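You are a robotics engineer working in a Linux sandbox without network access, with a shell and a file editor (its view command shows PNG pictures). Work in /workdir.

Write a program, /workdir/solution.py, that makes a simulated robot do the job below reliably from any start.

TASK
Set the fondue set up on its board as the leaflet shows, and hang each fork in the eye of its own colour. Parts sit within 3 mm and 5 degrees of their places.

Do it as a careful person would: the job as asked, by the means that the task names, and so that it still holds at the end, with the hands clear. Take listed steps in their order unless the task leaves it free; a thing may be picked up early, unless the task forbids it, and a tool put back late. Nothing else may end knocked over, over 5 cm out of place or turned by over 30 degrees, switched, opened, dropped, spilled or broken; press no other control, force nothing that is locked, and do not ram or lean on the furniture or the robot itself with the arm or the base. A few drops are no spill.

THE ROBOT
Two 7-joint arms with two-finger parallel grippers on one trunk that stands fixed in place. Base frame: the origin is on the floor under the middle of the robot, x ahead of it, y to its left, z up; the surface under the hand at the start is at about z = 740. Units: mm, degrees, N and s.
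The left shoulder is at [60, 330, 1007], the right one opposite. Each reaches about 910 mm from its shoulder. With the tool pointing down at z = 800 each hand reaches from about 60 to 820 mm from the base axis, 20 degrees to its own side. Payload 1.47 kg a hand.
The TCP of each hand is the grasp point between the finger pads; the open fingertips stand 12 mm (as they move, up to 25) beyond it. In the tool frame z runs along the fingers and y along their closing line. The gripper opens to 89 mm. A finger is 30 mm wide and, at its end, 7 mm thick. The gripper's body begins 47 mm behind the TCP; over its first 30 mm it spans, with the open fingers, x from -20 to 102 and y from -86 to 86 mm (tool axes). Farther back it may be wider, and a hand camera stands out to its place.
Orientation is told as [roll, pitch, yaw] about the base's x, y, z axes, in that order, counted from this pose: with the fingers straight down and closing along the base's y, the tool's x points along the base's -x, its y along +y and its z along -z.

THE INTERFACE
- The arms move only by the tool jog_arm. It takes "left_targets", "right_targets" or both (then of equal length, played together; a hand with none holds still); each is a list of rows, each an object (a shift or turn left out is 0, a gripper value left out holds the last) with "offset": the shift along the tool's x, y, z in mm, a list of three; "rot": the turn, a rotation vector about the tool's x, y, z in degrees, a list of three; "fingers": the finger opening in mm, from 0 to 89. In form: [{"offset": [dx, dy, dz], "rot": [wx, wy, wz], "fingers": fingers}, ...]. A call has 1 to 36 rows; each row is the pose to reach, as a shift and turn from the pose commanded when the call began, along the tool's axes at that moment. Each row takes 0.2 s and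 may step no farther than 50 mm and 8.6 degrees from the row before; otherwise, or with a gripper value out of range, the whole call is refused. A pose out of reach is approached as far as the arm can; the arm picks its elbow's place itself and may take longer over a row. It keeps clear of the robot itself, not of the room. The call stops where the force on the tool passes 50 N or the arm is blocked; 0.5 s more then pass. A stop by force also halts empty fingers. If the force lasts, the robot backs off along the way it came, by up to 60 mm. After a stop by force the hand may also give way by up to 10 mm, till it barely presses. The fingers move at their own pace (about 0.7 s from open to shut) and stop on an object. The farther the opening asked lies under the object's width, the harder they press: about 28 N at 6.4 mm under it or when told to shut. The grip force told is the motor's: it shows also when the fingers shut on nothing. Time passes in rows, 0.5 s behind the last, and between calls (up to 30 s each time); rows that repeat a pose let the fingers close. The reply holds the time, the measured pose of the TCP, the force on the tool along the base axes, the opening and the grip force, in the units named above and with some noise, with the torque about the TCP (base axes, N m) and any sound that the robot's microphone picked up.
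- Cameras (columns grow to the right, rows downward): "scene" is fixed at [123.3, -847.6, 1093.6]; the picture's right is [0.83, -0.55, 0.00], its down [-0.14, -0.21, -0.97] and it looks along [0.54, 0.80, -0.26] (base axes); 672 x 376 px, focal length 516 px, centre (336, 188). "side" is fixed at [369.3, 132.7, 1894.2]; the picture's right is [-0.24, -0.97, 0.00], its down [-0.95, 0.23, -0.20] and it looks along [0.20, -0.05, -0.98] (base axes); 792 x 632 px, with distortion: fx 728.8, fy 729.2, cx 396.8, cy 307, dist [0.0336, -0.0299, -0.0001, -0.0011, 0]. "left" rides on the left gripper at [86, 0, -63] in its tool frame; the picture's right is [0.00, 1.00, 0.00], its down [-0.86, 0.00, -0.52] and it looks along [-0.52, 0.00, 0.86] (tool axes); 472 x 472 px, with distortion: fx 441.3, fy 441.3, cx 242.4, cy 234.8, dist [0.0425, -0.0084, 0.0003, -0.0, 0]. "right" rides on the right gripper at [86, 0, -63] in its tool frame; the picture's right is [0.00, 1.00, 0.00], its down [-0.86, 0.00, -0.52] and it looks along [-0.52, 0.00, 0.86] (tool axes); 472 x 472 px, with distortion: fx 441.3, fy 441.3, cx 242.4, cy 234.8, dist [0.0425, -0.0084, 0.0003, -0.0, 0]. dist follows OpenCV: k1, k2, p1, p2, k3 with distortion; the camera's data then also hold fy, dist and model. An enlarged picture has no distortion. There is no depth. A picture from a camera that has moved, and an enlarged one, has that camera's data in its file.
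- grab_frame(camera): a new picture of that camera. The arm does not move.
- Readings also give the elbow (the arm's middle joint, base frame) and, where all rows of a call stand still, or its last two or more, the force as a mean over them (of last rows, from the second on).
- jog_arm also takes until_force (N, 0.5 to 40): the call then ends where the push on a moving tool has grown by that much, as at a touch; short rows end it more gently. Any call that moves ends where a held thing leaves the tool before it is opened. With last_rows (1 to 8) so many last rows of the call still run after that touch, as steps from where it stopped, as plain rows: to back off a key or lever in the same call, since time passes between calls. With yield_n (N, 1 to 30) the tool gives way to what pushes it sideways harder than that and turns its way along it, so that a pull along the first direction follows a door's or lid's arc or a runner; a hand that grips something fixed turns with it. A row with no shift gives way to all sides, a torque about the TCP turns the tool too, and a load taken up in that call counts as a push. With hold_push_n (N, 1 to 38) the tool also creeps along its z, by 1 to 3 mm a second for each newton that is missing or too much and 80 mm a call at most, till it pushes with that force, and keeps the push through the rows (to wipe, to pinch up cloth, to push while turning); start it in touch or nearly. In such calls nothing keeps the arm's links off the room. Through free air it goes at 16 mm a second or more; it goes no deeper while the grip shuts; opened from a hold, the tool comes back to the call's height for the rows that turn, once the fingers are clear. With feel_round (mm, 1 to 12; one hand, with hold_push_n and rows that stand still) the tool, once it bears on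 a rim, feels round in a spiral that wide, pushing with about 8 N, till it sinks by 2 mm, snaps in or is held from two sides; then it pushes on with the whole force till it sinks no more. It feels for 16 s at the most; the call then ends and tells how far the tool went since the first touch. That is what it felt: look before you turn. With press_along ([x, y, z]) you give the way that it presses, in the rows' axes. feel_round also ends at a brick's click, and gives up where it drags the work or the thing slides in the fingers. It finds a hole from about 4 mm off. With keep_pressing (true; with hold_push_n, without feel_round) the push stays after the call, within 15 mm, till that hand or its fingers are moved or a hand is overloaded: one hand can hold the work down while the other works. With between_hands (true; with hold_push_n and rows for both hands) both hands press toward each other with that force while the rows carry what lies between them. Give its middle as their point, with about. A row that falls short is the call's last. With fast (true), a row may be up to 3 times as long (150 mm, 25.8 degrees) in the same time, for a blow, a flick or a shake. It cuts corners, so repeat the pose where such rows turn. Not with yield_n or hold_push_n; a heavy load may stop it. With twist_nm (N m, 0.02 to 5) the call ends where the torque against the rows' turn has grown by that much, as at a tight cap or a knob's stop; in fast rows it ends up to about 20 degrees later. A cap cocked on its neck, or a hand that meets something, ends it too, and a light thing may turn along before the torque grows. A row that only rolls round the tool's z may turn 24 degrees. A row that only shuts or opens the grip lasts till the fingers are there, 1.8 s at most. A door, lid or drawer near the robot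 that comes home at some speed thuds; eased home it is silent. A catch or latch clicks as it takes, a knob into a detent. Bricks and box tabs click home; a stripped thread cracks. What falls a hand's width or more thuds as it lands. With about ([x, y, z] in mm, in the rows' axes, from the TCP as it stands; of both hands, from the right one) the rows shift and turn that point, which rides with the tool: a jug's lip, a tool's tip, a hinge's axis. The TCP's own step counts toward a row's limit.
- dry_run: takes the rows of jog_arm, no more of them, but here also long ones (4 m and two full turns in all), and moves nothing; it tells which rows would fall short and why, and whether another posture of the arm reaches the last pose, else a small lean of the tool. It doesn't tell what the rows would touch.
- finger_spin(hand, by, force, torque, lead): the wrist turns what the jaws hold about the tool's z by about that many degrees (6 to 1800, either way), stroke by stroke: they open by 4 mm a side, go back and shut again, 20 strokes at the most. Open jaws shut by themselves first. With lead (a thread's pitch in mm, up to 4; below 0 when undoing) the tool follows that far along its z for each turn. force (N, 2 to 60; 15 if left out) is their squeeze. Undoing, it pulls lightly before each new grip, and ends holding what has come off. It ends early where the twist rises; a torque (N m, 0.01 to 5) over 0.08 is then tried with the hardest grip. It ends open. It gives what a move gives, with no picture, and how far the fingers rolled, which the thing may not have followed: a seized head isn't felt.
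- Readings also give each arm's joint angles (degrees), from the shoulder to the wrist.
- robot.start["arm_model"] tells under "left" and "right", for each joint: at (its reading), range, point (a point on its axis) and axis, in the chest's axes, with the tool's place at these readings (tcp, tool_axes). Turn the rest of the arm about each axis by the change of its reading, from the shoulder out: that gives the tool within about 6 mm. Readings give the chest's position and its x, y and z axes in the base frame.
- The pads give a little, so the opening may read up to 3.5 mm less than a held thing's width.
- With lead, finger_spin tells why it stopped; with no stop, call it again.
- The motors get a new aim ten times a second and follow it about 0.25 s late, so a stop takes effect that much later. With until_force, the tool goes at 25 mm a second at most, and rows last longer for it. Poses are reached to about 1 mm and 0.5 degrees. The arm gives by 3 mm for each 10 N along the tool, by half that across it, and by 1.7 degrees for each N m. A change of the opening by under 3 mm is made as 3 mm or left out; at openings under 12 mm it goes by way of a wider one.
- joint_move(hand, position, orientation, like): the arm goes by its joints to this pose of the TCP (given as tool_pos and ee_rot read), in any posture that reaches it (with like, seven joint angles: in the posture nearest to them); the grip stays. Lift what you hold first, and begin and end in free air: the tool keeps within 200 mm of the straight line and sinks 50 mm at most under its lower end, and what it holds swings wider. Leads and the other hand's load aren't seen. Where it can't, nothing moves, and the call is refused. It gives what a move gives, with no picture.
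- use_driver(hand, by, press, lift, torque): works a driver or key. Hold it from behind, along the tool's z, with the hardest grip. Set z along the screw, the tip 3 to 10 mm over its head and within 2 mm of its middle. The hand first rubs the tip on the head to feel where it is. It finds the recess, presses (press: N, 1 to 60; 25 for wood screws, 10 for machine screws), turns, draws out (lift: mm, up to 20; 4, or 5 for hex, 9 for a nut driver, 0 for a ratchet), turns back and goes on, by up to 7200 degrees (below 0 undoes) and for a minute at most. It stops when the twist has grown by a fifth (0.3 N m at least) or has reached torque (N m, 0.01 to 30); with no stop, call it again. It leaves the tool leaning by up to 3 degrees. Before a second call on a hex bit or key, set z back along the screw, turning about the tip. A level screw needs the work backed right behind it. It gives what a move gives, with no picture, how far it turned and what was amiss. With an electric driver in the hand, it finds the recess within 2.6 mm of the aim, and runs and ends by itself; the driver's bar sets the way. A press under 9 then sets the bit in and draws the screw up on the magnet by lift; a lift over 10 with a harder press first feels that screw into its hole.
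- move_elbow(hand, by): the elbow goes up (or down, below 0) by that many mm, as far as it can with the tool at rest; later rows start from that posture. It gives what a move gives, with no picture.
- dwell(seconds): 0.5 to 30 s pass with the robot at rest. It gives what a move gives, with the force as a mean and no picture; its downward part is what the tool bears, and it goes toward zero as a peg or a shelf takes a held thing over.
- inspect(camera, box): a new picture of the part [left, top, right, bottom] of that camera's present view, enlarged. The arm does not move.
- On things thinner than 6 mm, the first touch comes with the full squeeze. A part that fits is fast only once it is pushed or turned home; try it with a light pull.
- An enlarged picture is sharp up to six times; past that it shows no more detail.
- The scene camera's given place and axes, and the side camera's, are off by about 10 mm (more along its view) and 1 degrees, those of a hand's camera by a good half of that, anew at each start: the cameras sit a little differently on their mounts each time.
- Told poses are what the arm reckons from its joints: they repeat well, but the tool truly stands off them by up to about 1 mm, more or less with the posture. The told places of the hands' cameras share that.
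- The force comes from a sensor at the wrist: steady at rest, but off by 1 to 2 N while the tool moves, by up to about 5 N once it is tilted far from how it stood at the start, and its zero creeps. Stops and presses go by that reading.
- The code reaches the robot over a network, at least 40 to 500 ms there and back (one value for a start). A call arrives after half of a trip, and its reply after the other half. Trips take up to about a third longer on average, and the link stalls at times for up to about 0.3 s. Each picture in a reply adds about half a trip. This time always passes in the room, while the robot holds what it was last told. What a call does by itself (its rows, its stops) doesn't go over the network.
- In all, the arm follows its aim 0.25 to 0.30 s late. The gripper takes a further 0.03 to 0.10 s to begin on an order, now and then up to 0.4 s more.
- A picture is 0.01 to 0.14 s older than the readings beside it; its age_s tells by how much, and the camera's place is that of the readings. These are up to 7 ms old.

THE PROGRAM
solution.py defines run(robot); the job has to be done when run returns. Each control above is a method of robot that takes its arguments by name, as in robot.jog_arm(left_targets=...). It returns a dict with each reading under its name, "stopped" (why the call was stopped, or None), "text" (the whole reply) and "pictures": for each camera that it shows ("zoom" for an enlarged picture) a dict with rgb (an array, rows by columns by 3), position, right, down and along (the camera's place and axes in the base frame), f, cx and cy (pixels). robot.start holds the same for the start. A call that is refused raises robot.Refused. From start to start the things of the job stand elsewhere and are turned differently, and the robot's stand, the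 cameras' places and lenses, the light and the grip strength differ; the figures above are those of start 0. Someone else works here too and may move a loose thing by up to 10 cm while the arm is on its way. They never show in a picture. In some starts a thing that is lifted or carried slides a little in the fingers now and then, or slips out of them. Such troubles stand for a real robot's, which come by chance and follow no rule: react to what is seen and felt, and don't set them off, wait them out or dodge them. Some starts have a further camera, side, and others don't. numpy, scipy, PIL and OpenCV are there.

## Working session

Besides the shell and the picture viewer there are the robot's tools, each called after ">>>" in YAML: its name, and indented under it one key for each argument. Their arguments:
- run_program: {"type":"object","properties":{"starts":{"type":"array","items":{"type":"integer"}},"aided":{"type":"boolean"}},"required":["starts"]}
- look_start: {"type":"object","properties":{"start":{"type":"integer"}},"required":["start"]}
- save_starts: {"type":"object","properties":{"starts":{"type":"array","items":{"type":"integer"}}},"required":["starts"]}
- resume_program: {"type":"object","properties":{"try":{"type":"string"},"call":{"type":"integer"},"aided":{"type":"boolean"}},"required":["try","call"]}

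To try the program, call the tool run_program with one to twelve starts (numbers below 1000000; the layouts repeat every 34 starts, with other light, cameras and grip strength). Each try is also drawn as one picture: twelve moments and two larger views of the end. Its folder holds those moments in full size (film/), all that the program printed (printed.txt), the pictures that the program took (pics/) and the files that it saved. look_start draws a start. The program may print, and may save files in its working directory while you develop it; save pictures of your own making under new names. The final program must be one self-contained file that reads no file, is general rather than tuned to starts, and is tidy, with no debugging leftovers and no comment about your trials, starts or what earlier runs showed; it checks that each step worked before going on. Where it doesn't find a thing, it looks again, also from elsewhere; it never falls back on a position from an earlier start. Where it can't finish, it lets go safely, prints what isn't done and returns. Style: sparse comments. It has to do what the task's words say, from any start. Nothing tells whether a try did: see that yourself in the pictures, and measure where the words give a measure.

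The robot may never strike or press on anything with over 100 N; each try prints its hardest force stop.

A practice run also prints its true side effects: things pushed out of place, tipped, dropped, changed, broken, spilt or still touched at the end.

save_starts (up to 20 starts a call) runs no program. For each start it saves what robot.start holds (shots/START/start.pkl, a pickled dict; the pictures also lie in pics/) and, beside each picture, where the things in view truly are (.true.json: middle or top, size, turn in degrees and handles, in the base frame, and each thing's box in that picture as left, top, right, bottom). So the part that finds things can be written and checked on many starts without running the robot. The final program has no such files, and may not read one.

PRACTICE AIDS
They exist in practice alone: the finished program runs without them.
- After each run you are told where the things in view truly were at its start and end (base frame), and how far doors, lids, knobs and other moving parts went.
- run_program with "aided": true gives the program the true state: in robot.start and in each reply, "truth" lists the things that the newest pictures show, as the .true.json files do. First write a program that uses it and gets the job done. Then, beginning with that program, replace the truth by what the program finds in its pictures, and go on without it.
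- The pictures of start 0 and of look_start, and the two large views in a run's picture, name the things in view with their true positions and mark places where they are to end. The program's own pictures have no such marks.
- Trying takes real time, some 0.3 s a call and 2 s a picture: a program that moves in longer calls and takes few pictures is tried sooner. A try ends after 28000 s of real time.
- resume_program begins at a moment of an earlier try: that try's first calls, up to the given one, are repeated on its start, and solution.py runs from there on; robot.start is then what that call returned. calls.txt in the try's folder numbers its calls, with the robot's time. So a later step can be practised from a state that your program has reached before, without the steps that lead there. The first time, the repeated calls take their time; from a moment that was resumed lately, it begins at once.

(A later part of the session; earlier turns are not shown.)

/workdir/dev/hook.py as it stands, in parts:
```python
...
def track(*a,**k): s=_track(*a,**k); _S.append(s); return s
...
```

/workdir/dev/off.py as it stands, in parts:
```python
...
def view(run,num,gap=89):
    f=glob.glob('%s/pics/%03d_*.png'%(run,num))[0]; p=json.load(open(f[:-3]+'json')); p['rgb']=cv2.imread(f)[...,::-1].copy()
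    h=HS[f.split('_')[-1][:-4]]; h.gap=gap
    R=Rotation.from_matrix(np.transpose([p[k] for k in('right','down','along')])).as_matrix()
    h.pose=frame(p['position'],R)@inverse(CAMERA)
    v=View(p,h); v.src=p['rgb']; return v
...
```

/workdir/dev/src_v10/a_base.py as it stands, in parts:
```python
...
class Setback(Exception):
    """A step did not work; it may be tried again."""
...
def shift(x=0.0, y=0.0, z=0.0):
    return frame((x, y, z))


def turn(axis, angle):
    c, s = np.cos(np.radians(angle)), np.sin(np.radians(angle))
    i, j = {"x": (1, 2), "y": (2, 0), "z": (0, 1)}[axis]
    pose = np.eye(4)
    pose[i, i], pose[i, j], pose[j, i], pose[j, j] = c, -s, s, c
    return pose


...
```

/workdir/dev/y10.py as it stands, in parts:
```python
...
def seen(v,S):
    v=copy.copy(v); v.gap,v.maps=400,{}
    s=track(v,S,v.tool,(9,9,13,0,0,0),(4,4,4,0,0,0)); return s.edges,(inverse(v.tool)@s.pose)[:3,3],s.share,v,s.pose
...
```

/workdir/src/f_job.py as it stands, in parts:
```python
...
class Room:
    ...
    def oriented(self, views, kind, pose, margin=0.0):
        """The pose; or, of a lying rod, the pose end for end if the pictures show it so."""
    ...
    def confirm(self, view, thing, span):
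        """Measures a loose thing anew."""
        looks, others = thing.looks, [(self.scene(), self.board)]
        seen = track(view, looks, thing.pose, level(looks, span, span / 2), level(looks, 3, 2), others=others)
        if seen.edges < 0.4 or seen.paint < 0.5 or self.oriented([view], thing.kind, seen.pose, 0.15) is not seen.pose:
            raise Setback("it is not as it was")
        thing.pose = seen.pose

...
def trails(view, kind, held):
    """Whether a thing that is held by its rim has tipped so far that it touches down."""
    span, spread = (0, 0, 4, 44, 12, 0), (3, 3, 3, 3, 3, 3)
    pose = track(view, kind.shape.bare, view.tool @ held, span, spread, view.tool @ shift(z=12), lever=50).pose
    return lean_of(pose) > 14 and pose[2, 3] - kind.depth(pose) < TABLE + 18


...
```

```bash
cd /workdir && cat src/d_shapes.py; diff -r dev/src_v10 src
```

```text
# ---------------------------------------------------------------- the set

def spot(angle, radius, x=0.0):
    return x + radius * np.cos(np.radians(angle)), radius * np.sin(np.radians(angle))


def discs(z, *radii, count=8, at=(0, 0)):
    return np.vstack([circle(radius, z, count, *at) for radius in radii])


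def upright(radius, low, high):
    return radius, (0, 0, low), (0, 0, high)


def polygon(corners):
    return list(zip(corners, np.roll(corners, 1, 0)))


FINGERTIPS = Shape(lines=[np.multiply(line, (1, side, 1)) for side in (1, -1) for line in (
    [(-10, 44.5, 9.9), (12.5, 44.5, 9.9)], [(12.6, 48, 12.4), (12.6, 52.5, 12.4)],
    [(-12.6, 44.5, 7.9), (-13.5, 44.5, -2.1)])])

# The board's frame lies on the table under the fork tree; x points away from the stove, y to the back.
STOVE_X = -162.0
BOARD_TOP = 20.0
SOCKETS = [spot(angle, 62, STOVE_X) for angle in (90, 210, 330)]
EYES = {colour: spot(60 * i, 36) for i, colour in enumerate(("red", "yellow", "green", "blue", "white", "purple"))}
EYE_TOP = 145.0
LUGS = [spot(angle, 62) for angle in (90, 210, 330)]
RACK = 21.0  # the height of the forks' axes as they are laid out

BOARD = Shape(
    rims=[(34.3, 25, STOVE_X, 0), (30, 26, STOVE_X, 0)]
    + [(radius, 38, *at) for at in SOCKETS for radius in (11, 7.3)]
    + [(radius, EYE_TOP, *at) for at in EYES.values() for radius in (11.1, 5.2)],
    lines=polygon([(55, 85, 19), (55, -85, 19), (-255, -85, 19), (-255, 85, 19)]),
    tubes=[(0, 11, 20, 38, *at) for at in SOCKETS] + [(0, 11, 131, EYE_TOP, *at) for at in EYES.values()]
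    + [(0, 26, 133, 143), (0, 6, 20, 133)],
    paint=[("dark", discs(EYE_TOP, 6, count=5))]
    + [(colour, discs(EYE_TOP, 8, count=5, at=at)) for colour, at in EYES.items()],
    reach=60)
BOARD_EDGES = replace(BOARD, paint=[])
EYE_RIMS = Backdrop(np.vstack([circle(11.1, EYE_TOP, 48, *at) for at in EYES.values()]))
BOWL = Shape(
    rims=[(29, 26), (26, 26), (29, 1)], tubes=[(25, 29, 0, 26), (0, 29, 0, 3)], walls=[upright(29, 1, 25)],
    paint=[("not table", discs(24, 6, 24)), ("wood", discs(24, 8, 20)), ("table", discs(8, 38, count=12))])
TIN = Shape(
    rims=[(23.5, 32), (20.4, 32), (23.5, 1)], tubes=[(0, 23.5, 0, 32)], walls=[upright(23.5, 1, 31)],
    paint=[("not table", discs(31, 6, 18)), ("blue", discs(28, 4, 12)), ("table", discs(10, 34, count=12))])
COVER = Shape(
    rims=[(28, 14), (13.7, 14), (29, 0.2)], tubes=[(13, 28.6, 0, 14)], walls=[upright(29, 1, 13)],
    paint=[("not table", discs(14, 17, 26)), ("wood", discs(14, 16.5, 26)), ("not wood", discs(7, 4)),
           ("table", discs(5, 37, count=12))])
SNUFFER = Shape(
    rims=[(18.2, 9), (18.9, 6), (6.1, 24), (7.9, 22), (12, 1.4)], walls=[upright(7.9, 10, 22), upright(12, 1.5, 5.5)],
    tubes=[(0, 18.7, 5.8, 8.8), (0, 7.8, 8, 22.3), (0, 11.9, 1.3, 6.5)],
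    paint=[("dark", discs(20, 2, 6)), ("not table", discs(8, 14)), ("table", discs(3, 27, count=12))])
LEG = Shape(
    rims=[(2.5, 80), (4, 78.3), (4, 70), (5.8, 70), (5.9, 1.2)], tubes=[(0, 5.8, 0, 70), (0, 3.9, 70, 78.3)],
    walls=[upright(5.9, 3, 69), upright(4, 71, 78)], paint=[("dark", np.vstack([discs(z, 4.7) for z in (15, 40, 66)]))])
LEG_LYING = replace(LEG, reach=60, paint=[
    ("dark", segment((0, 0, 30), (0, 0, 40), 3)), ("dark", segment((0, 0, 0), (0, 0, 68), 8)),
    ("not dark", np.vstack([segment((0, y, -10), (0, y, 80), 5) for y in (14, -14)] + [(0, 0, -9), (0, 0, 86)]))])
PIN = Shape(rims=[(2.5, 80)], walls=[upright(4, 71, 78)])
LEG_IN_BLOCK = Shape(
    rims=[(4, 78.3), (5.8, 70), (6.1, 20)], tubes=LEG.tubes, walls=[upright(5.9, 22, 69)],
    paint=[("dark", discs(45, 3)), ("dark", discs(27, 3)), ("not dark", discs(80, 1, count=4)),
           ("not dark", discs(45, 13, count=12)), ("pale", discs(21, 15, count=12))])
RING = Shape(
    rims=[(54, 8), (54, 0), (43.9, 8), (42, 6), (42, 0)]
    + [(radius, z, *at) for at in LUGS for radius in (11.5, 4.9) for z in (0, 8)],
    tubes=[(44, 53.8, 0, 8.4), (42.2, 53.8, -0.4, 6.2)] + [(5.1, 11.3, -0.4, 8.4, *at) for at in LUGS],
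    paint=[("dark", discs(8, 48, count=16)), ("dark", np.vstack([discs(8, 8, count=5, at=at) for at in LUGS])),
           ("not dark", discs(6, 30, 64, count=12))],
    reach=62, period=120, contrast=0.9)
SLAT_TOP = np.vstack([segment((-60, y, 12), (60, y, 12), 12) for y in (13, -13)])
SLAT = Shape(  # the ring is laid out on it
    lines=polygon([(60, 19, 12), (60, -19, 12), (-60, -19, 12), (-60, 19, 12)]),
    paint=[("pale", SLAT_TOP), ("not table", SLAT_TOP), ("not pale", SLAT_TOP * (1.25, 2, 1)),
           ("not pale", np.array([(x, y, 12) for x in (66, -66) for y in (10, 0, -10)]))],
    reach=60)
HANDLE = np.linspace((10.25, 70, 0, 50.2), (11.55, 124, 0, 56.8), 10)  # (radius, x, y, z) along the pot's handle
POT = Shape(
    rims=[(66.1, 66), (61.7, 65.5), (60, 19.5)],
    tubes=[(0, 59.3, 21, 65.5), (61.9, 65, 62, 66)] + [(0, r - 1.5, z - 6, z + 8, x, 0) for r, x, _, z in HANDLE[:-1]],
    walls=[((a[0] + b[0]) / 2, a[1:], b[1:]) for a, b in zip(HANDLE[::3], HANDLE[3::3])],
    paint=[("not table", np.vstack([discs(66, 45), discs(66, 64, count=24)])), ("table", discs(40, 88, count=12)),
           ("red", np.vstack([HANDLE[1:-1, 1:] + (0, y, 4) for y in (4, -4)]))],
    reach=100)
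POT_BODY = replace(POT, walls=[], paint=POT.paint[:1])
GUARD = Shape(
    rims=[(68.1, 11.2), (39.5, 26), (36, 26)], tubes=[(36.3, 39.3, 10, 26), (36.3, 67.8, 10, 12)],
    paint=[("not table", discs(12, 46, 62)), ("table", discs(2, 78, count=12)), ("not wood", discs(12, 54))])


def octagon(width, z):
    return circle(width / 2 / np.cos(np.pi / 8), z, 8)


# A fork's frame lies in the middle of its handle; z points to the handle's end, the tines stand apart along y.
FORK_END = Shape(lines=polygon(octagon(10.25, 35)) + polygon(octagon(13.1, 33)))
FORK_BODY = Shape(
    lines=polygon(octagon(13.1, -33)) + list(zip(octagon(13.1, 33), octagon(13.1, -33)))
    + [((0, side * 3.3, -129), (0, side * 3, -150)) for side in (1, -1)],
    tubes=[(0, 6.6, -33.3, 33.3), (0, 5.2, -35, 35), (0, 7.4, 32.4, 34)], walls=[upright(1.8, -124, -35)])


def fork_shape(colour):
    return Shape(
        lines=FORK_END.lines + FORK_BODY.lines, tubes=FORK_BODY.tubes[:2], walls=FORK_BODY.walls,
        paint=[(colour, segment((0, 0, -7), (0, 0, 7), 3)), (colour, segment((0, 0, -34), (0, 0, 34), 6)),
               (f"not {colour}", np.vstack([segment((0, y, -36), (0, y, 36), 4) for y in (14, -14)]))],
        reach=70)


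# The rack under one fork, as (ends, radius, height): its plate, the bar under the handle, the comb.
RACK_PARTS = [([(0, 0, 10), (0, 0, -90)], 22, 6), ([(0, 8, 1), (0, -8, 1)], 16, 14.5),
              ([(0, 16, -93), (0, -16, -93)], 6, 23)]
SHAFT = Shape(walls=[upright(1.8, -110, -37)])
LEAFLET_LEAN = np.tan(np.radians(30))
LEAFLET = Shape(paint=[
    ("table", segment((-14, -200, 0), (-14, 200, 0), 16)),
    ("paper", segment((5, -205, 7), (5, 205, 7), 16)),
    ("paper", np.vstack([segment((0, y, 0), (100 * LEAFLET_LEAN, y, 100), 5) for y in (204, -204)])),
    ("table", np.vstack([segment((-10, y, 0), (30, y, 0), 4) for y in (235, -235)]))])
diff -r dev/src_v10/d_shapes.py src/d_shapes.py
88c88
<     paint=[("not table", discs(66, 25, 56)), ("table", discs(40, 88, count=12)),
---
>     paint=[("not table", np.vstack([discs(66, 45), discs(66, 64, count=24)])), ("table", discs(40, 88, count=12)),
90a91
> POT_BODY = replace(POT, walls=[], paint=POT.paint[:1])
diff -r dev/src_v10/f_job.py src/f_job.py
605c605
<         """Measures the held thing against the board with the other hand's camera, which sees all of it."""
---
>         """Measures the held pot against the board with the other hand's camera, which sees more of it."""
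607,609c607,608
<         looks, others = kind.shape.bare, arm + [(self.scene(), self.board)]
<         marks = apply(pose, np.vstack([points for _, points in looks.paint]))
<         options = [(cost + 80 * hidden(marks, tool @ CAMERA, others).mean(), other, tool)
---
>         others, marks = arm + [(self.scene(), self.board)], [apply(pose, points) for _, points in POT.bare.paint]
>         options = [(cost + sum(40 * hidden(points, tool @ CAMERA, others).mean() for points in marks), other, tool)
616a616
>         looks = POT_BODY if hidden(marks[-1], view.camera, others).mean() > 0.7 else POT.bare
619a620,622
>         if looks is POT_BODY:  # the handle is hidden, but the pads still have the same spot of the rim
>             before, now = (apply(inverse(each) @ hand.pose, [(0, 0, 16)])[0] for each in (pose, seen.pose))
>             seen.pose = seen.pose @ turn("z", np.degrees(np.arctan2(now[1], now[0]) - np.arctan2(before[1], before[0])))
696d698
<         thing.misses.pop()
```

```bash
cd /workdir && python - <<'E'
import re
p='src/f_job.py'
s=open(p).read()
old='''    span, spread = (0, 0, 4, 44, 12, 0), (3, 3, 3, 3, 3, 3)
    pose = track(view, kind.shape.bare, view.tool @ held, span, spread, view.tool @ shift(z=12), lever=50).pose
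'''
new='''    pads = view.tool @ shift(z=12) @ turn("y", np.degrees(np.arctan2(held[0, 2], held[2, 2])))
    pose = track(view, kind.shape.bare, view.tool @ held, (0, 0, 0, 44, 12, 6), (3, 3, 3, 3, 3, 3), pads, lever=50).pose
'''
assert old in s
s=s.replace(old,new)
old='''        if seen.edges < 0.4 or seen.paint < 0.5 or self.oriented([view], thing.kind, seen.pose, 0.15) is not seen.pose:
            raise Setback("it is not as it was")
'''
new='''        plain = seen.edges > (0.4 if seen.paint > 0.5 else 0.8) and (seen.paint > 0.5 or not thing.kind.hangs)
        if not plain or self.oriented([view], thing.kind, seen.pose, 0.15) is not seen.pose:
            raise Setback("it is not as it was")
'''
new='''        alright = seen.edges > 0.4 if seen.paint > 0.5 else seen.edges > 0.8 and not thing.kind.hangs
        if not alright or self.oriented([view], thing.kind, seen.pose, 0.15) is not seen.pose:
            raise Setback("it is not as it was")
'''
assert old in s
s=s.replace(old,new)
open(p,'w').write(s)
E
awk 'length>120' src/*.py; ./build.sh; ls dev; ls runs | tail -8; ls runs/044_start638 runs/044_start638/pics | head -30; cat dev/hook.py
```

```text
a1.py
a2.py
a3.py
a3.txt
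a4.py
a5.py
a5a.txt
a5b.txt
a6.py
a7.py
a8.py
b1.py
b10.py
b11.py
b12.py
b2.py
b3.py
b4.py
b5.py
b6.py
b7.py
b8.py
b9.py
cal.pkl
cal_009_start30.pkl
cal_011_start2.pkl
cal_011_start22.pkl
cal_011_start3.pkl
cal_011_start4.pkl
cal_011_start6.pkl
cal_011_start8.pkl
chk.py
ends.py
f0.pkl
f1.pkl
final_v10.py
final_v9.py
fn.pkl
fo.pkl
forks.pkl
forks2.pkl
forks2s.pkl
forkss.pkl
g0.py
g1.npy
g1.py
g2.py
g3.py
held.pkl
heldall.pkl
hook.py
kin0.py
kin1.py
leaf.py
lg.py
m.png
m1.png
m_ends.png
m_mis.png
mis.py
mont.py
o1.txt
o17.txt
o18.txt
o2.txt
off.py
p1.py
p2.py
p3.py
p4.py
p5.py
p6.py
p7.py
p8.pkl
p8.py
p9.py
potc.pkl
potp.pkl
potpaint.pkl
potviews.pkl
r1.py
r2.py
r3.py
r3a.pkl
r3b.pkl
r4.py
r5.py
rodsA.pkl
rodsA_s.pkl
rodsB.pkl
rodsB_s.pkl
s1.py
s2.py
s3.py
s4.py
s5.py
s6.py
showlog.py
solution_025.py
span.py
src_v1
src_v10
src_v2
src_v3
src_v4
src_v5
src_v6
src_v7
src_v8
src_v9
t10.py
t11.py
t6.py
t7.py
t7a.txt
t7b.txt
t8.py
t8a.txt
t9.py
v0.py
v1.py
v10.py
v11.py
v12.py
v13.py
v14.py
v15.py
v16.py
v17.py
v18.py
v19.py
v2.py
v3.py
v4.py
v5.py
v6.py
v7.py
v8.out
v8.py
v9.py
vt.py
w1.py
w10.py
w11.pkl
w11.py
w11a.txt
w12.py
w13.py
w13a.txt
w14.py
w15.py
w16.py
w17.py
w18.py
w19.py
w2.py
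w3.py
w4.py
w5.py
w6.py
w7.py
w8.py
w9.py
x1.py
x10.py
x11.py
x12.py
x13.py
x14.py
x2.py
x3.py
x4.py
x5.py
x6.py
x7.py
x8.py
x9.py
xbase.py
y1.py
y10.py
y11.py
y12.py
y13.py
y14.py
y15.py
y16.py
y17.py
y18.py
y19.py
y2.py
y20.py
y21.py
y22.py
y3.py
y4.py
y5.py
y6.py
y7.py
y8.py
y9.py
z1.py
z2.py
044_start533
044_start534
044_start637
044_start638
045_start638
046_start527
046_start532
046_start638
runs/044_start638:
calls.txt
film
film.png
pics
printed.txt
solution.py

runs/044_start638/pics:
000_left.json
000_left.png
000_right.json
000_right.png
000_scene.json
000_scene.png
000_side.json
000_side.png
005_left.json
005_left.png
008_left.json
008_left.png
012_left.json
012_left.png
016_left.json
016_left.png
021_right.json
021_right.png
024_right.json
024_right.png
028_right.json


# ---- dev logging
import pickle as _pk, time as _time, traceback as _tb
np.set_printoptions(precision=1,suppress=True,linewidth=190)
class _Log:
    def __init__(s, r): s.r=r; s.start=r.start; s.Refused=r.Refused; s.log=[]; s.last=dict(r.start); s.truth=r.start.get('truth') or []; s.tag='survey'; s.n=0; s.hand='left'; s.p0=0; s.f=open('out.txt','w')
    def say(s,*a,loud=False):
        t=' '.join(str(x) for x in a); print('[%d %.0fs]'%(s.n,s.last['time_s']),t,file=s.f,flush=True)
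        if loud: print('[%d]'%s.n,t[:150])
    def __getattr__(s, n):
        def f(**k):
            s.n+=1
            o=getattr(s.r,n)(**k)
            s.last.update({a:b for a,b in o.items() if a not in('pictures','truth')})
            if o.get('truth') is not None: s.truth=o['truth']
            for c,p in (o.get('pictures') or {}).items():
                s.log.append(dict(tag=s.tag,call=s.n,hand=k.get('camera'),pic={a:b for a,b in p.items() if a!='rgb'},read={a:b for a,b in s.last.items() if a not in('pictures','truth','text','arm_model')},truth=o.get('truth'),extra=dict(EXTRA)))
            if o.get('stopped') and 'changed by as much' not in o['stopped']: s.say('   [stopped]',o['stopped'][:75] if 'left the tool' not in o['stopped'] else 'left the tool','moved',(np.array(o[s.hand+'_tool_pos'])-s.p0).round(),'gap',o[s.hand+'_finger_gap'],loud=True)
            t=o.get('text') or ''
            if 'sound' in t or 'hear' in t: s.say('   [sound]',[l for l in t.split('\n') if 'sound' in l or 'hear' in l])
            return o
        return f
EXTRA={}; _R=None; _S=[]; _J=None
_TN={'snuffer':'burner snuffer','pot':'fondue pot'}
def _tp(t):
    c=np.array(t['centre']); z=t['foot_top_z'][0]; n=t['name']
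    if n=='stove ring': return standing(c[0],c[1],c[2]-4,t['yaw'])@shift(0,-9.7)
    if n=='fondue pot': return standing(c[0],c[1],z,t['yaw']-90)@shift(-30)
    if 'fork' in n: return shift(*c) if t['foot_top_z'][1]-z>100 else standing(*c,t['yaw']+90)@shift(-57.5)
    if 'board' in n: return standing(c[0],c[1],z,t['yaw'])@shift(100)
    return standing(c[0],c[1],z,0)
def _err(name,pose):
    n=_TN.get(name,'stove leg' if 'leg' in name else name.replace(' fork',' fondue fork')); T=[_tp(t) for t in _R.truth if t['name']==n]
    if not T or pose is None: return ''
    T=min(T,key=lambda T:offset(T,pose)); return 'err%s'%(pose-T)[:3,3]
_track=track
def track(*a,**k): s=_track(*a,**k); _S.append(s); return s
def _sc(): t=' '.join('%.2f/%.2f'%(s.edges,s.paint) for s in _S[-6:]); _S.clear(); return t
def _wrap(cls,name,after=None,before=None):
    old=getattr(cls,name)
    def f(self,*a,**k):
        if before: before(self,*a,**k)
        try: r=old(self,*a,**k)
        except Setback as e:
            if not hasattr(e,'told'): e.told=1; _R.say('  SETBACK',_R.tag,'in',name+':',str(e)[:45] if 'left the tool' not in str(e) else 'slip',_sc(),loud=True)
            raise
        if after: after(self,r,*a,**k)
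        return r
    setattr(cls,name,f)
def _tag(t,**ex): _R.tag=t; EXTRA.clear(); EXTRA.update(ex,mounts={h.name:(h.mount,h.balance) for h in _J.hands},board=_J.board,leaflet=_J.leaflet,things={t.name:(t.pose,t.sits) for t in _J.things})
def _nm(t): return t.name.replace(' ','_')
_wrap(Room,'calibrate',lambda s,r,h:_R.say('mount',h.name,as_six(h.mount),_err('fondue board',s.board),_sc()),lambda s,h:_tag('board'))
_wrap(Room,'find_board',lambda s,r,v:_R.say('board found',s.board[:3,3],'%.1f'%yaw_of(s.board),_err('fondue board',s.board),_sc()))
_wrap(Room,'survey',lambda s,r:_R.say('brink','[np.float64(%.1f)'%s.brink,'leaflet',s.leaflet[:2,3],'missing',[t.name for t in s.things if t.pose is None],_sc()[:0]))
_wrap(Room,'find',lambda s,r,t,h:_R.say('  found',t.name,_rel(s,t),_err(t.name,s.pose_of(t)),_sc()[:0],loud=t.sits is None),lambda s,t,h:_tag('find '+_nm(t)))
_wrap(Room,'confirm',lambda s,r,v,t,sp:_R.say('  confirm',_sc(),_err(t.name,t.pose)))
_wrap(Room,'verify',lambda s,r,v,t,p:_R.say('  verify',t.name,r,_sc(),t.sits is not None and (t.sits-t.place)[:3,3],_err(t.name,s.pose_of(t)),loud=False))
def _rel(s,t):
    p=s.pose_of(t)
    if p is None: return ''
    return '%s rel %s lean %.1f yaw %.1f'%('sits' if t.sits is not None else 'loose',(inverse(s.board@t.place)@p)[:3,3],lean_of(p),wrap(yaw_of(p)-yaw_of(s.board@t.place),t.kind.period or 360))
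_wrap(Room,'examine',lambda s,r,t,g,e=():(_R.say('  examine',t.name,len(g),t.kind.middle(g[0][0]).round(),r and 'e%.2f p%.2f lean %.0f %s'%(r.seen.edges,r.seen.paint,lean_of(r.seen.pose),_err(t.name,r.seen.pose)),_sc()[:0]),_tag('find '+_nm(t))),lambda s,t,g,e=():_tag('examine '+_nm(t),pose=g[0][0],n_earlier=len(e)))
_wrap(Job,'pick',lambda s,r,p,t:(_R.say('  picked gap',p.hand.gap,'force',_R.last[p.hand.name+'_finger_force']),setattr(_R,'hand',p.hand.name),setattr(_R,'p0',p.hand.pose[:3,3])),lambda s,p,t:(_tag('look '+_nm(t),grip=p.choice[0].pose),_R.say(t.name,p.hand.name,'tilt %.0f margin %.0f'%(180-lean_of(t.pose@p.choice[0].pose),p.margin))))
_wrap(Job,'sight',lambda s,r,h,t,held,b=None:_R.say('  sight',_sc(),'held moved',as_six(inverse(held)@r[0]),'SLID' if length(as_six(inverse(held)@r[0]))>4 else '','board',(r[1]@t.place-s.board@t.place)[:2,3],'%.1f'%wrap(yaw_of(r[1])-yaw_of(s.board)),_err('fondue board',r[1])),lambda s,h,t,held,b=None:_tag(('sight ' if b is None else 'hover ')+_nm(t),held=held))
_judge=judge; _LJ=[None]
def judge(*a,**k): _LJ[0]=_judge(*a,**k); return _LJ[0]
def _wit(s,r,h,t,held):
    P=h.pose@r[0]; T=[x for x in _R.truth if x['name']=='fondue pot']; B=[x for x in _R.truth if x['name']=='fondue board']; e=''
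    if T and B: e='err rel board %s tilt %s/%.1f yaw %.1f'%(apply(inverse(_tp(B[0])),[T[0]['centre']])[0]-apply(inverse(s.board)@P,[(30,0,34.5)])[0],T[0]['tilt'],lean_of(P),wrap(T[0]['yaw']-B[0]['yaw']-90-yaw_of(P)+yaw_of(s.board)))
    _R.say('  witness moved',as_six(inverse(held)@r[0]),e,_sc(),loud=True)
_wrap(Job,'witness',_wit,lambda s,h,t,held:_tag('witness '+_nm(t),pose=h.pose@held,balls=h.balls()))
_wrap(Job,'lower',lambda s,r,h,k,tool:_R.say('  lower' if r<6 else '  lower %s HIGH'%_R.tag,'%.1f'%r,_R.last[h.name+'_contact_force'],loud=r>=6))
_wrap(Job,'let_go',None,lambda s,h,t,p:_tag('after '+_nm(t),pose=p))
_wrap(Job,'set_down',lambda s,r,h,t,p,held:_R.say('  set down',t.name,p[:3,3],'lean %.0f'%lean_of(p),loud=True))
for _n in ('transfer','deliver','withdraw','refind_board'): _wrap(Job,_n)
_tr=trails
def trails(v,k,held):
    _R.log[-1]['tag']='trail'; _R.log[-1]['extra']=dict(EXTRA,held=held)
    r=_tr(v,k,held); p=_S[-1].pose; _R.say('  trails',r,'lean %.1f low %.0f'%(lean_of(p),p[2,3]-k.depth(p)-TABLE),_sc(),loud=r); return r
PRESET=0; UPTO=99
_fs=fondue_set
def fondue_set(b):
    T=_fs(b)
    for t in T[:PRESET]: t.sits=t.place
    return T[:UPTO]
_id=Room.identify
def _idn(s,v):
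    keep=s.things; pre=[t for t in keep if t.sits is not None]
    for t in pre: t.pose=s.board@t.sits
    _id(s,v)
Room.identify=_idn
ONLY=range(99); FAKE=False
_fit=Job.fit
Job.fit=lambda s,t:_fit(s,t) if s.things.index(t) in ONLY else None
_wrap(Room,'find_slat',lambda s,r,v,n,sp:_R.say('  slat',r[:2,3],'%.0f'%yaw_of(r),loud=True))
_wrap(Job,'put_slat_back',lambda s,r:_R.say('  put back',r,s.slat[:2,3],'%.0f'%yaw_of(s.slat),loud=True),lambda s:_tag('slat'))
if FAKE:
    _n=[0]; _tr2=trails; _pb=Job.put_slat_back
    def trails(v,k,held):
        _n[0]+=1; return _tr2(v,k,held) or _n[0]==1+int(_J.board[0,3])%2
    def _pb2(s):
        s.slat=shift(50,55)@s.slat@turn('z',65); return _pb(s)
    Job.put_slat_back=_pb2
AGAIN={'pot':4,'splash guard':2,'snuffer':2,'stove ring':2,'leg 2':2,'fuel tin':2,'red fork':2}
_fits=Thing.fits
Thing.fits=lambda s,p,b:_fits(s,p,b) and s.placings>=AGAIN.get(s.name,0)
_loc=locate
def locate(v,looks,*a):
    if looks is POT_BODY: _R.say('  BLIND',loud=True)
    return _loc(v,looks,*a)
ALWAYS=False
if ALWAYS:
    _v=Room.verify
    def _vv(s,v,t,p):
        _v(s,v,t,p); t.sits=None; return False
    Room.verify=_vv
_init=Job.__init__
def _i(s,r):
    global _J; _init(s,r); _J=s
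Job.__init__=_i
_run=run
def run(robot):
    global _R; _R=_Log(robot)
    try: _run(_R)
    finally:
        import resource; _pk.dump(_R.log,open('log.pkl','wb')); print('rss',resource.getrusage(0).ru_maxrss//1000,'time %.0f'%_R.last['time_s'])
```

```bash
cd /workdir && cat src/a_base.py src/b_arm.py
```

```text
"""Sets up the fondue set on its board and hangs each fork in the eye of its colour.

Lengths are in mm and angles in degrees. Poses are 4 x 4 matrices in the base frame.
"""
import itertools
from contextlib import suppress
from copy import copy
from dataclasses import dataclass, field, replace
from functools import cache, cached_property, partial

import cv2
import numpy as np
from scipy.optimize import least_squares
from scipy.spatial.transform import Rotation

TABLE = 740.0


class Setback(Exception):
    """A step did not work; it may be tried again."""


class OutOfReach(Setback):
    """An arm does not get where it should; it has not touched anything."""


class DeadEnd(Setback):
    """Trying again is unlikely to help."""


# ---------------------------------------------------------------- poses

def frame(position=(0, 0, 0), rotation=None):
    pose = np.eye(4)
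    pose[:3, 3] = position
    if rotation is not None:
        pose[:3, :3] = rotation
    return pose


def shift(x=0.0, y=0.0, z=0.0):
    return frame((x, y, z))


def turn(axis, angle):
    c, s = np.cos(np.radians(angle)), np.sin(np.radians(angle))
    i, j = {"x": (1, 2), "y": (2, 0), "z": (0, 1)}[axis]
    pose = np.eye(4)
    pose[i, i], pose[i, j], pose[j, i], pose[j, j] = c, -s, s, c
    return pose


def nudge(sixes):
    """The pose for a shift and a rotation vector, or a stack of poses for a stack of them."""
    poses = np.tile(np.eye(4), sixes.shape[:-1] + (1, 1))
    poses[..., :3, :3] = Rotation.from_rotvec(sixes[..., 3:], degrees=True).as_matrix()
    poses[..., :3, 3] = sixes[..., :3]
    return poses


def as_six(pose):
    return np.r_[pose[:3, 3], Rotation.from_matrix(pose[:3, :3]).as_rotvec(degrees=True)]


def standing(x, y, z, yaw=0.0):
    return shift(x, y, z) @ turn("z", yaw)


def pointing(bearing, tilt):
    """Fingers down, then tilted towards the bearing; the camera is on that side."""
    return turn("z", bearing) @ turn("y", -tilt) @ turn("x", 180)


def at_height(pose, z):
    return shift(z=z - pose[2, 3]) @ pose


def inverse(pose):
    return np.linalg.inv(pose)


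def apply(pose, points):
    return np.asarray(points, float) @ np.swapaxes(pose[..., :3, :3], -1, -2) + pose[..., None, :3, 3]


def yaw_of(pose):
    return np.degrees(np.arctan2(-pose[0, 1], pose[1, 1]))


def lean_of(pose):
    return np.degrees(np.arccos(np.clip(pose[2, 2], -1, 1)))


def lies(pose):
    return lean_of(pose) > 40


def unrolled(pose):
    """The pose turned about its own z so that its x points as far up as it can."""
    return pose @ turn("z", np.degrees(np.arctan2(pose[2, 1], pose[2, 0])))


def turned_like(place, pose, period):
    """The place, in that one of its equal turns that is nearest to the pose."""
    swing = yaw_of(pose) - yaw_of(place)
    return place @ turn("z", swing - wrap(swing, period) if period else swing)


def wrap(angle, period=360.0):
    return (angle + period / 2) % period - period / 2


def length(vectors):
    return np.linalg.norm(vectors, axis=-1)


def unit(vectors):
    return vectors / (length(vectors)[..., None] + 1e-9)


def apart(a, b):
    six = as_six(inverse(a) @ b)
    return length(six[:3]), length(six[3:])


def offset(a, b):
    """Level distance between two poses."""
    return length(a[:2, 3] - b[:2, 3])


def between(a, b, shares):
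    """Poses on the straight way from a to b; both may be stacks of poses."""
    shares = np.asarray(shares, float)[:, None]
    spin = Rotation.from_matrix(np.swapaxes(a[..., :3, :3], -1, -2) @ b[..., :3, :3]).as_rotvec()
    spins = spin[..., None, :] * shares
    poses = np.zeros(spins.shape[:-1] + (4, 4))
    turns = Rotation.from_rotvec(spins.reshape(-1, 3)).as_matrix().reshape(spins.shape + (3,))
    poses[..., :3, :3] = a[..., None, :3, :3] @ turns
    poses[..., 3] = a[..., None, :, 3] + (b - a)[..., None, :, 3] * shares
    return poses


# ---------------------------------------------------------------- arms

FINGERS_DOWN = np.diag([-1.0, 1.0, -1.0])
AMPLE = 30.0  # a margin beyond this earns a plan nothing more
FINGER_BALLS = 12


def fingertip(opening):
    """How far the fingertips stand beyond the TCP."""
    return np.interp(opening, (0, 12, 30, 47, 60, 75, 89), (24.1, 24.8, 24.4, 23.1, 20.8, 17.1, 12.4))


def tool_balls(opening):
    """Balls (x, y, z, radius) that cover the gripper; the fingers' come first."""
    tip, half = fingertip(opening), opening / 2
    finger = ((11.5, 3.5, 4, 4), (8, 7, 21, 8), (6, 11, 42, 11))
    balls = [(i * x, j * (half + y), tip - z, r) for x, y, z, r in finger for i in (1, -1) for j in (1, -1)]
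    balls += [(0, j * (30 + 0.42 * opening), -62, 21) for j in (1, -1)]
    balls += [(0, 0, -68, 22), (0, 28, -105, 38), (0, -28, -105, 38), (-42, 0, -100, 30),
              (88, 0, -66, 22), (56, 0, -98, 16), (0, 0, -165, 48), (0, 0, -240, 52)]
    return np.array(balls)


def prism(pose, top, radius=0.0, half=(0.0, 0.0), lean=0.0):
    """An obstacle that rises from the table: a rounded rectangle, which may lean along its x."""
    return np.array([pose[0, 3], pose[1, 3], np.radians(yaw_of(pose)), *half, radius, top, lean])


def rod(a, b, radius, top):
    way = (b - a)[:2]
    return np.array([*(a + b)[:2] / 2, np.arctan2(way[1], way[0]), length(way) / 2, 0, radius, top, 0])


def grown(obstacles, wider, higher=0.0):
    return [obstacle + (0, 0, 0, 0, 0, wider, higher, 0) for obstacle in obstacles]


def room_gaps(centres, radii, obstacles):
    x, y, z = np.moveaxis(centres.astype(np.float32), -1, 0)
    gaps = np.full(x.shape, 500, np.float32)
    for cx, cy, yaw, half_x, half_y, radius, top, lean in np.float32(obstacles):
        c, s, dx, dy = np.cos(yaw), np.sin(yaw), x - cx, y - cy
        u = np.abs(c * dx + s * dy - lean * (np.minimum(z, top) - TABLE)) - half_x
        v = np.abs(c * dy - s * dx) - half_y
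        side = np.hypot(np.maximum(u, 0), np.maximum(v, 0)) - radius
        gaps = np.minimum(gaps, np.hypot(np.maximum(side, 0), np.maximum(z - top, 0)))
    return gaps - radii


def tool_gap(poses, opening, obstacles):
    """Clearance of the gripper. The fingers are meant to come near things, and so count less."""
    balls = tool_balls(opening)
    centres = apply(poses, balls[:, :3])
    gaps = room_gaps(centres, balls[:, 3], obstacles)
    body = np.minimum(gaps, centres[..., 2] - balls[:, 3] - TABLE)[..., FINGER_BALLS:]
    return np.minimum(4 * gaps[..., :FINGER_BALLS].min(-1), 1.5 * body.min(-1))


def segment_gaps(points, a, b):
    along = np.clip(((points - a) * (b - a)).sum(-1) / ((b - a) ** 2).sum(-1), 0, 1)
    return length(points - a - along[..., None] * (b - a))


class Chain:
    """The joints of one arm; every method takes a batch of postures (radians)."""

    def __init__(self, model, chest):
        self.zero = np.radians(model["at"])
        self.low, self.high = np.radians(model["range"]).T
        self.points = apply(chest, model["point"])
        self.axes = unit(np.array(model["axis"]) @ chest[:3, :3].T)
        self.tool = chest @ frame(model["tcp"], Rotation.from_matrix(np.transpose(model["tool_axes"])).as_matrix())
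        self.skews = [np.cross(np.eye(3), axis) for axis in self.axes]

    def forward(self, q):
        spin, move = np.tile(np.eye(3), (len(q), 1, 1)), np.zeros((len(q), 3))
        axes, joints = np.zeros((2, len(q), 7, 3))
        for i, skew in enumerate(self.skews):
            axes[:, i], joints[:, i] = spin @ self.axes[i], spin @ self.points[i] + move
            angle = (q[:, i] - self.zero[i])[:, None, None]
            spin = spin @ (np.eye(3) + np.sin(angle) * skew + (1 - np.cos(angle)) * (skew @ skew))
            move = joints[:, i] - spin @ self.points[i]
        poses = np.tile(np.eye(4), (len(q), 1, 1))
        poses[:, :3, :3], poses[:, :3, 3] = spin @ self.tool[:3, :3], spin @ self.tool[:3, 3] + move
        jacobians = np.concatenate([np.cross(axes, poses[:, None, :3, 3] - joints) / 1000, axes], 2)
        return poses, np.swapaxes(jacobians, 1, 2), joints

    def solve(self, q, goals, steps):
        """Least joint motion towards the goals, which is also how the arm follows rows."""
        for _ in range(steps):
            poses, jac, _ = self.forward(q)
            spins = goals[..., :3, :3] @ np.swapaxes(poses[:, :3, :3], 1, 2)
            error = np.c_[(goals[..., :3, 3] - poses[:, :3, 3]) / 1000, Rotation.from_matrix(spins).as_rotvec()]
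            back = np.swapaxes(jac, 1, 2)
            step = (back @ np.linalg.solve(jac @ back + 1e-5 * np.eye(6), error[..., None]))[..., 0]
            q = np.clip(q + step / np.maximum(1, np.abs(step).max(1, keepdims=True) / 0.5), self.low, self.high)
        return q, length(error) < 2e-3

    def limb_balls(self, joints):
        elbow, wrist = joints[:, 3:4], joints[:, 4:5]
        shares = np.array([0, 0.3, 0.55, 0.8, 1])[:, None]
        return elbow + (wrist - elbow) * shares, np.array([62, 70, 60, 45, 50.0])

    def own_gap(self, poses, joints, balls):
        """Clearance of the wrist, the gripper and its load from the rest of this arm."""
        limbs, radii = self.limb_balls(joints)
        centres = np.concatenate([apply(poses, balls[:, :3]), limbs[:, 3:]], 1)
        radii = np.r_[balls[:, 3], radii[3:]]
        shoulder = joints[:, :1]
        foot = segment_gaps(centres, shoulder - (0, 0, 300), shoulder) - radii - 68
        upper = segment_gaps(centres, shoulder, joints[:, 2:3]) - radii - 55
        fore = segment_gaps(centres, joints[:, 3:4], joints[:, 4:5]) - radii - 42
        fore = fore[:, :-2][:, balls[:, 2] > -150]
        return np.minimum(np.minimum(foot, upper).min(1), fore.min(1))

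    def margin(self, q, opening, obstacles):
        poses, jac, joints = self.forward(q)
        limits = np.degrees(np.minimum(q - self.low, self.high - q).min(1))
        ease = np.sqrt(np.abs(np.linalg.eigvalsh(jac @ np.swapaxes(jac, 1, 2))[:, 0]))
        limbs, radii = self.limb_balls(joints)
        room = room_gaps(limbs, radii, obstacles).min(1)
        above = (limbs[..., 2] - radii).min(1) - TABLE - 80
        own = self.own_gap(poses, joints, tool_balls(opening))
        return np.min([2.5 * limits, 450 * ease, room - 10, above, own], 0)


@dataclass
class Plan:
    hand: "Hand"
    choice: object
    posture: np.ndarray
    margin: float = 0.0
    score: float = 0.0


class Hand:
    """One arm with its gripper and camera."""

    def __init__(self, robot, readings, name):
        self.robot, self.readings, self.name = robot, readings, name
        self.side = 1 if name == "left" else -1
        chest = frame(readings["chest position"], np.transpose(readings["chest axes"]))
        self.chain = Chain(readings["arm_model"][name], chest)
        self.shoulder = self.chain.points[0]
        self.aim = self.pose
        self.opening = self.gap
        self.width = 0.0  # of what it is meant to hold
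        self.mount = np.eye(4)
        self.balance = np.ones(3, np.float32)
        self.other = None

    @property
    def pose(self):
        spin = Rotation.from_euler("xyz", self.readings[f"{self.name}_ee_rot"], degrees=True).as_matrix()
        return frame(self.readings[f"{self.name}_tool_pos"], spin @ FINGERS_DOWN)

    @property
    def posture(self):
        return np.radians(self.readings[f"{self.name}_joint angles"])

    @property
    def gap(self):
        return self.readings[f"{self.name}_finger_gap"]

    @property
    def busy(self):
        return self.opening == 0

    @property
    def pinches(self):
        return self.busy and self.gap > 1.5

    @property
    def holds(self):
        return self.pinches and abs(self.gap - self.width) < 4.5

    def bearing(self, pose):
        return np.degrees(np.arctan2(pose[1, 3] - self.shoulder[1], pose[0, 3] - self.shoulder[0]))

    def call(self, control, **arguments):
        try:
            reply = getattr(self.robot, control)(**arguments)
        except self.robot.Refused as refusal:
            raise Setback(f"{control} was refused: {refusal}") from None
        self.readings.update({key: value for key, value in reply.items() if key.startswith(("left_", "right_"))})
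        return reply

    def follow(self, poses, **options):
        """Runs through the poses; gives why it stopped, or None."""
        size = 36 if options else 22
        for first in range(0, len(poses), size):
            batch = poses[first:first + size]
            sixes = [as_six(inverse(self.aim) @ pose) for pose in batch]
            rows = [{"offset": six[:3].tolist(), "rot": six[3:].tolist()} for six in sixes]
            stopped = self.call("jog_arm", **{f"{self.name}_targets": rows}, **options)["stopped"]
            self.aim = batch[-1]
            if stopped:
                self.aim = self.pose
                return stopped
        return None

    def move(self, *goals, pace=40.0):
        """Straight moves through free air."""
        poses = [self.aim]
        for goal in goals:
            distance, angle = apart(poses[-1], goal)
            count = int(1.3 * max(distance / pace, angle / min(8, pace / 4))) + 1
            shares = np.arange(1, count + 1) / count
            poses += list(between(poses[-1], goal, shares - 0.045 * np.sin(2 * np.pi * shares)))
        stopped = self.follow(poses[1:] + [poses[-1]] * 2)
        distance, angle = apart(self.pose, goals[-1])
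        if stopped:
            raise Setback(stopped)
        if distance > 6 or angle > 3:
            self.aim = self.pose
            raise OutOfReach(f"the {self.name} hand fell short by {distance:.0f} mm and {angle:.0f} degrees")
        self.aim = between(self.aim, self.pose, [0.3])[0]

    def feel(self, goal, force, pace=2.0):
        """A slow straight move that ends at a touch; tells whether it touched."""
        distance, angle = apart(self.aim, goal)
        count = int(max(distance / pace, angle / 2)) + 1
        poses = list(between(self.aim, goal, np.arange(1, count + 1) / count))
        return self.follow(poses + [goal] * 2, until_force=force) is not None

    def look(self, box=None):
        if box is None:
            return View(self.call("grab_frame", camera=self.name)["pictures"][self.name], self)
        return View(self.call("inspect", camera=self.name, box=box)["pictures"]["zoom"], self)

    def fingers(self, opening):
        self.opening = float(np.clip(opening, 0, 89))
        self.call("jog_arm", **{f"{self.name}_targets": [{"fingers": self.opening}]})

    def seeds(self, goals):
        """Postures from which to search for each goal: the elbow swung both ways, the wrist both ways."""
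        bearings = np.arctan2(goals[:, 1, 3] - self.shoulder[1], goals[:, 0, 3] - self.shoulder[0])
        rolls = bearings - np.arctan2(goals[:, 1, 0], goals[:, 0, 0])
        shapes = [(-0.9 * swing, -0.2, swing, 1.9, flip, 1.1 if flip == 0 else -0.8, flip)
                  for swing in (0, 0.6, -0.6, 1.3, -1.3) for flip in (0, 2.6, -2.6)]
        q = np.tile(shapes, (len(goals), 1, 1))
        q[..., 0] += bearings[:, None]
        q[..., 6] = wrap(q[..., 6] + rolls[:, None], 2 * np.pi)
        return np.concatenate([np.clip(q, self.chain.low, self.chain.high),
                               np.tile(self.posture, (len(goals), 1, 1))], 1)

    def rate(self, paths, opening, obstacles):
        """For each path of poses: the best posture to begin with, and the least margin along it."""
        seeds = self.seeds(paths[:, 0])
        owner = np.repeat(np.arange(len(paths)), seeds.shape[1])
        first, reached = self.chain.solve(seeds.reshape(-1, 7), paths[owner, 0], 16)
        q, margins = first.copy(), np.where(reached, AMPLE, -1.0)
        for step in range(paths.shape[1]):
            live = margins > 0
            if not live.any():
                break
            q[live], reached = self.chain.solve(q[live], paths[owner[live], step], 4)
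            here = np.where(reached, self.chain.margin(q[live], opening, obstacles), -1)
            margins[live] = np.minimum(margins[live], here)
        detour = length(first - self.posture) + 2 * np.abs(first[:, 2]) + np.abs(first[:, 4])
        best = (margins - 0.8 * detour).reshape(len(paths), -1).argmax(1) + np.arange(len(paths)) * seeds.shape[1]
        return first[best], margins[best], 0.8 * detour[best]

    def way_gap(self, q, load, obstacles, brink):
        poses, _, joints = self.chain.forward(q)
        balls = np.vstack([tool_balls(max(self.opening, self.gap)), load])
        limbs, radii = self.chain.limb_balls(joints)
        centres, radii = np.concatenate([apply(poses, balls[:, :3]), limbs], 1), np.r_[balls[:, 3], radii]
        room = np.minimum(room_gaps(centres, radii, obstacles), centres[..., 2] - radii - TABLE - 60)
        headroom = np.maximum(1330 - centres[..., 2], 620 - centres[..., 0]) + 60 - radii
        other = (length(centres[:, :, None] - self.other.balls()[:, :3]) - self.other.balls()[:, 3]).min(2) - radii
        over = apply(poses, load[:, :3])[..., 0].min(1, initial=1000) - brink
        return np.min([*np.min([room, headroom, other], 2), over, self.chain.own_gap(poses, joints, balls) + 20], 0)

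    def balls(self):
        poses, _, joints = self.chain.forward(self.posture[None])
        tool, (limbs, radii) = tool_balls(89)[FINGER_BALLS - 4:], self.chain.limb_balls(joints)
        return np.vstack([np.c_[apply(poses[0], tool[:, :3]), tool[:, 3]], np.c_[limbs[0], radii],
                          np.r_[self.shoulder, 80], np.r_[joints[0, :3:2].mean(0), 70]])

    def prisms(self):
        """What the other arm has to keep out of; an arm that is not busy will make way."""
        limbs = [prism(shift(x, y), z + radius, radius) for x, y, z, radius in self.balls()] if self.busy else []
        return limbs + [prism(frame(self.shoulder), self.shoulder[2] + 200, 110)]

    def way_up(self, q, *surroundings):
        """How far the tool has to rise from this posture to be in free air, and the posture there."""
        lifts = np.arange(0, 161, 20)
        goals = np.array([shift(z=lift) for lift in lifts]) @ self.chain.forward(q[None])[0]
        postures, reached = self.chain.solve(np.tile(q, (len(lifts), 1)), goals, 8)
        merits = np.minimum(self.way_gap(postures, *surroundings), 35) - lifts / 20
        best = (merits - 1000 * ~reached).argmax()
        return lifts[best], postures[best]

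    def travel(self, goal, obstacles, load=np.zeros((0, 4)), brink=0.0):
        """Goes by the joints, round the obstacles, to a posture or the free air over it; loads stay over the table."""
        lift = self.way_up(self.posture, load, obstacles, brink)[0]
        if lift:
            with suppress(OutOfReach):
                self.move(shift(z=lift) @ self.aim)
        start, goal, shares = self.posture, self.way_up(goal, load, obstacles, brink)[1], np.linspace(0, 1, 13)[:, None]
        wanted = min(40, self.way_gap(np.array([start, goal]), load, obstacles, brink).min() - 4)
        random = np.random.default_rng(0)
        routes = []
        for spread in (0, 0.25, 0.5, 0.8):
            vias = (start + goal) / 2 + spread * random.normal(size=(90 if spread else 1, 7))
            vias = np.clip(vias, self.chain.low + 0.1, self.chain.high - 0.1)[:, None]
            ways = np.concatenate([start + (vias - start) * shares, vias + (goal - vias) * shares[1:]], 1)
            gaps = self.way_gap(ways.reshape(-1, 7), load, obstacles, brink).reshape(len(ways), -1).min(1)
            lengths = length(np.diff(ways, axis=1)).sum(1)
            routes += [(min(gap, wanted), -far, way) for gap, far, way in zip(gaps, lengths, ways)]
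            gap, _, way = max(routes, key=lambda route: route[:2])
            if gap >= wanted:
                break
        if gap < min(15, wanted):
            raise OutOfReach(f"the {self.name} arm has no free way")
        self.hop(way)

    def hop(self, way):
        poses = self.chain.forward(way)[0]
        line = np.linspace(0, 1, len(way))[:, None]
        straight = np.abs(way - way[0] - (way[-1] - way[0]) * line).max() < 0.03
        bulge = segment_gaps(poses[:, :3, 3], poses[0, :3, 3], poses[-1, :3, 3] + 0.01).max()
        sag = min(poses[0, 2, 3], poses[-1, 2, 3]) - poses[:, 2, 3].min()
        if len(way) < 3 or (straight and bulge < 90 and sag < 25):
            angles = Rotation.from_matrix(poses[-1, :3, :3] @ FINGERS_DOWN).as_euler("xyz", degrees=True)
            try:
                stopped = self.call("joint_move", hand=self.name, position=poses[-1, :3, 3].tolist(),
                                    orientation=angles.tolist(), like=np.degrees(way[-1]).tolist())["stopped"]
            except Setback:
                if len(way) < 3:
                    return self.move(poses[-1])
            else:
                self.aim = self.pose if stopped else poses[-1]
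                if stopped:
                    raise Setback(stopped)
                return
        self.hop(way[:len(way) // 2 + 1])
        self.hop(way[len(way) // 2:])


def worth(margin):
    return np.minimum(margin, AMPLE) - 2 * np.maximum(0, 10 - margin)


def choose(options, steps, opening, obstacles):
    """The best plan among options (cost, hand, choice, key poses); None if none will do."""
    best = None
    for hand in dict.fromkeys(option[1] for option in options):
        own = [option for option in options if option[1] is hand]
        keys = np.array([option[3] for option in own])
        stretch = length(apply(keys, [(0, 0, -247)])[..., 0, :] - hand.shoulder).max(1)
        near = np.flatnonzero(stretch < 712)
        if not len(near):
            continue
        keys = keys[near]
        legs = [between(keys[:, i], keys[:, i + 1], np.arange(1, n + 1) / n) for i, n in enumerate(steps)]
        paths = np.concatenate([keys[:, :1]] + legs, 1)
        around = obstacles + hand.other.prisms()
        gaps = tool_gap(paths, opening, around).min(1)
        costs = np.array([own[i][0] for i in near])
        hopes = worth(gaps) + worth((716 - stretch[near]) * 1.2) - costs
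        order = [i for i in np.argsort(-hopes, kind="stable") if gaps[i] > 2]
        for first in range(0, min(len(order), 320), 40):
            batch = order[first:first + 40]
            if best and best.score + 6 >= hopes[batch[0]]:
                break
            postures, margins, detours = hand.rate(paths[batch], opening, around)
            for i, posture, margin, detour in zip(batch, postures, margins, detours):
                score = worth(gaps[i]) + worth(margin) - costs[i] - detour
                if margin > 2 and (best is None or score > best.score):
                    best = Plan(hand, own[near[i]][2], posture, min(margin, gaps[i]), score)
    return best
```

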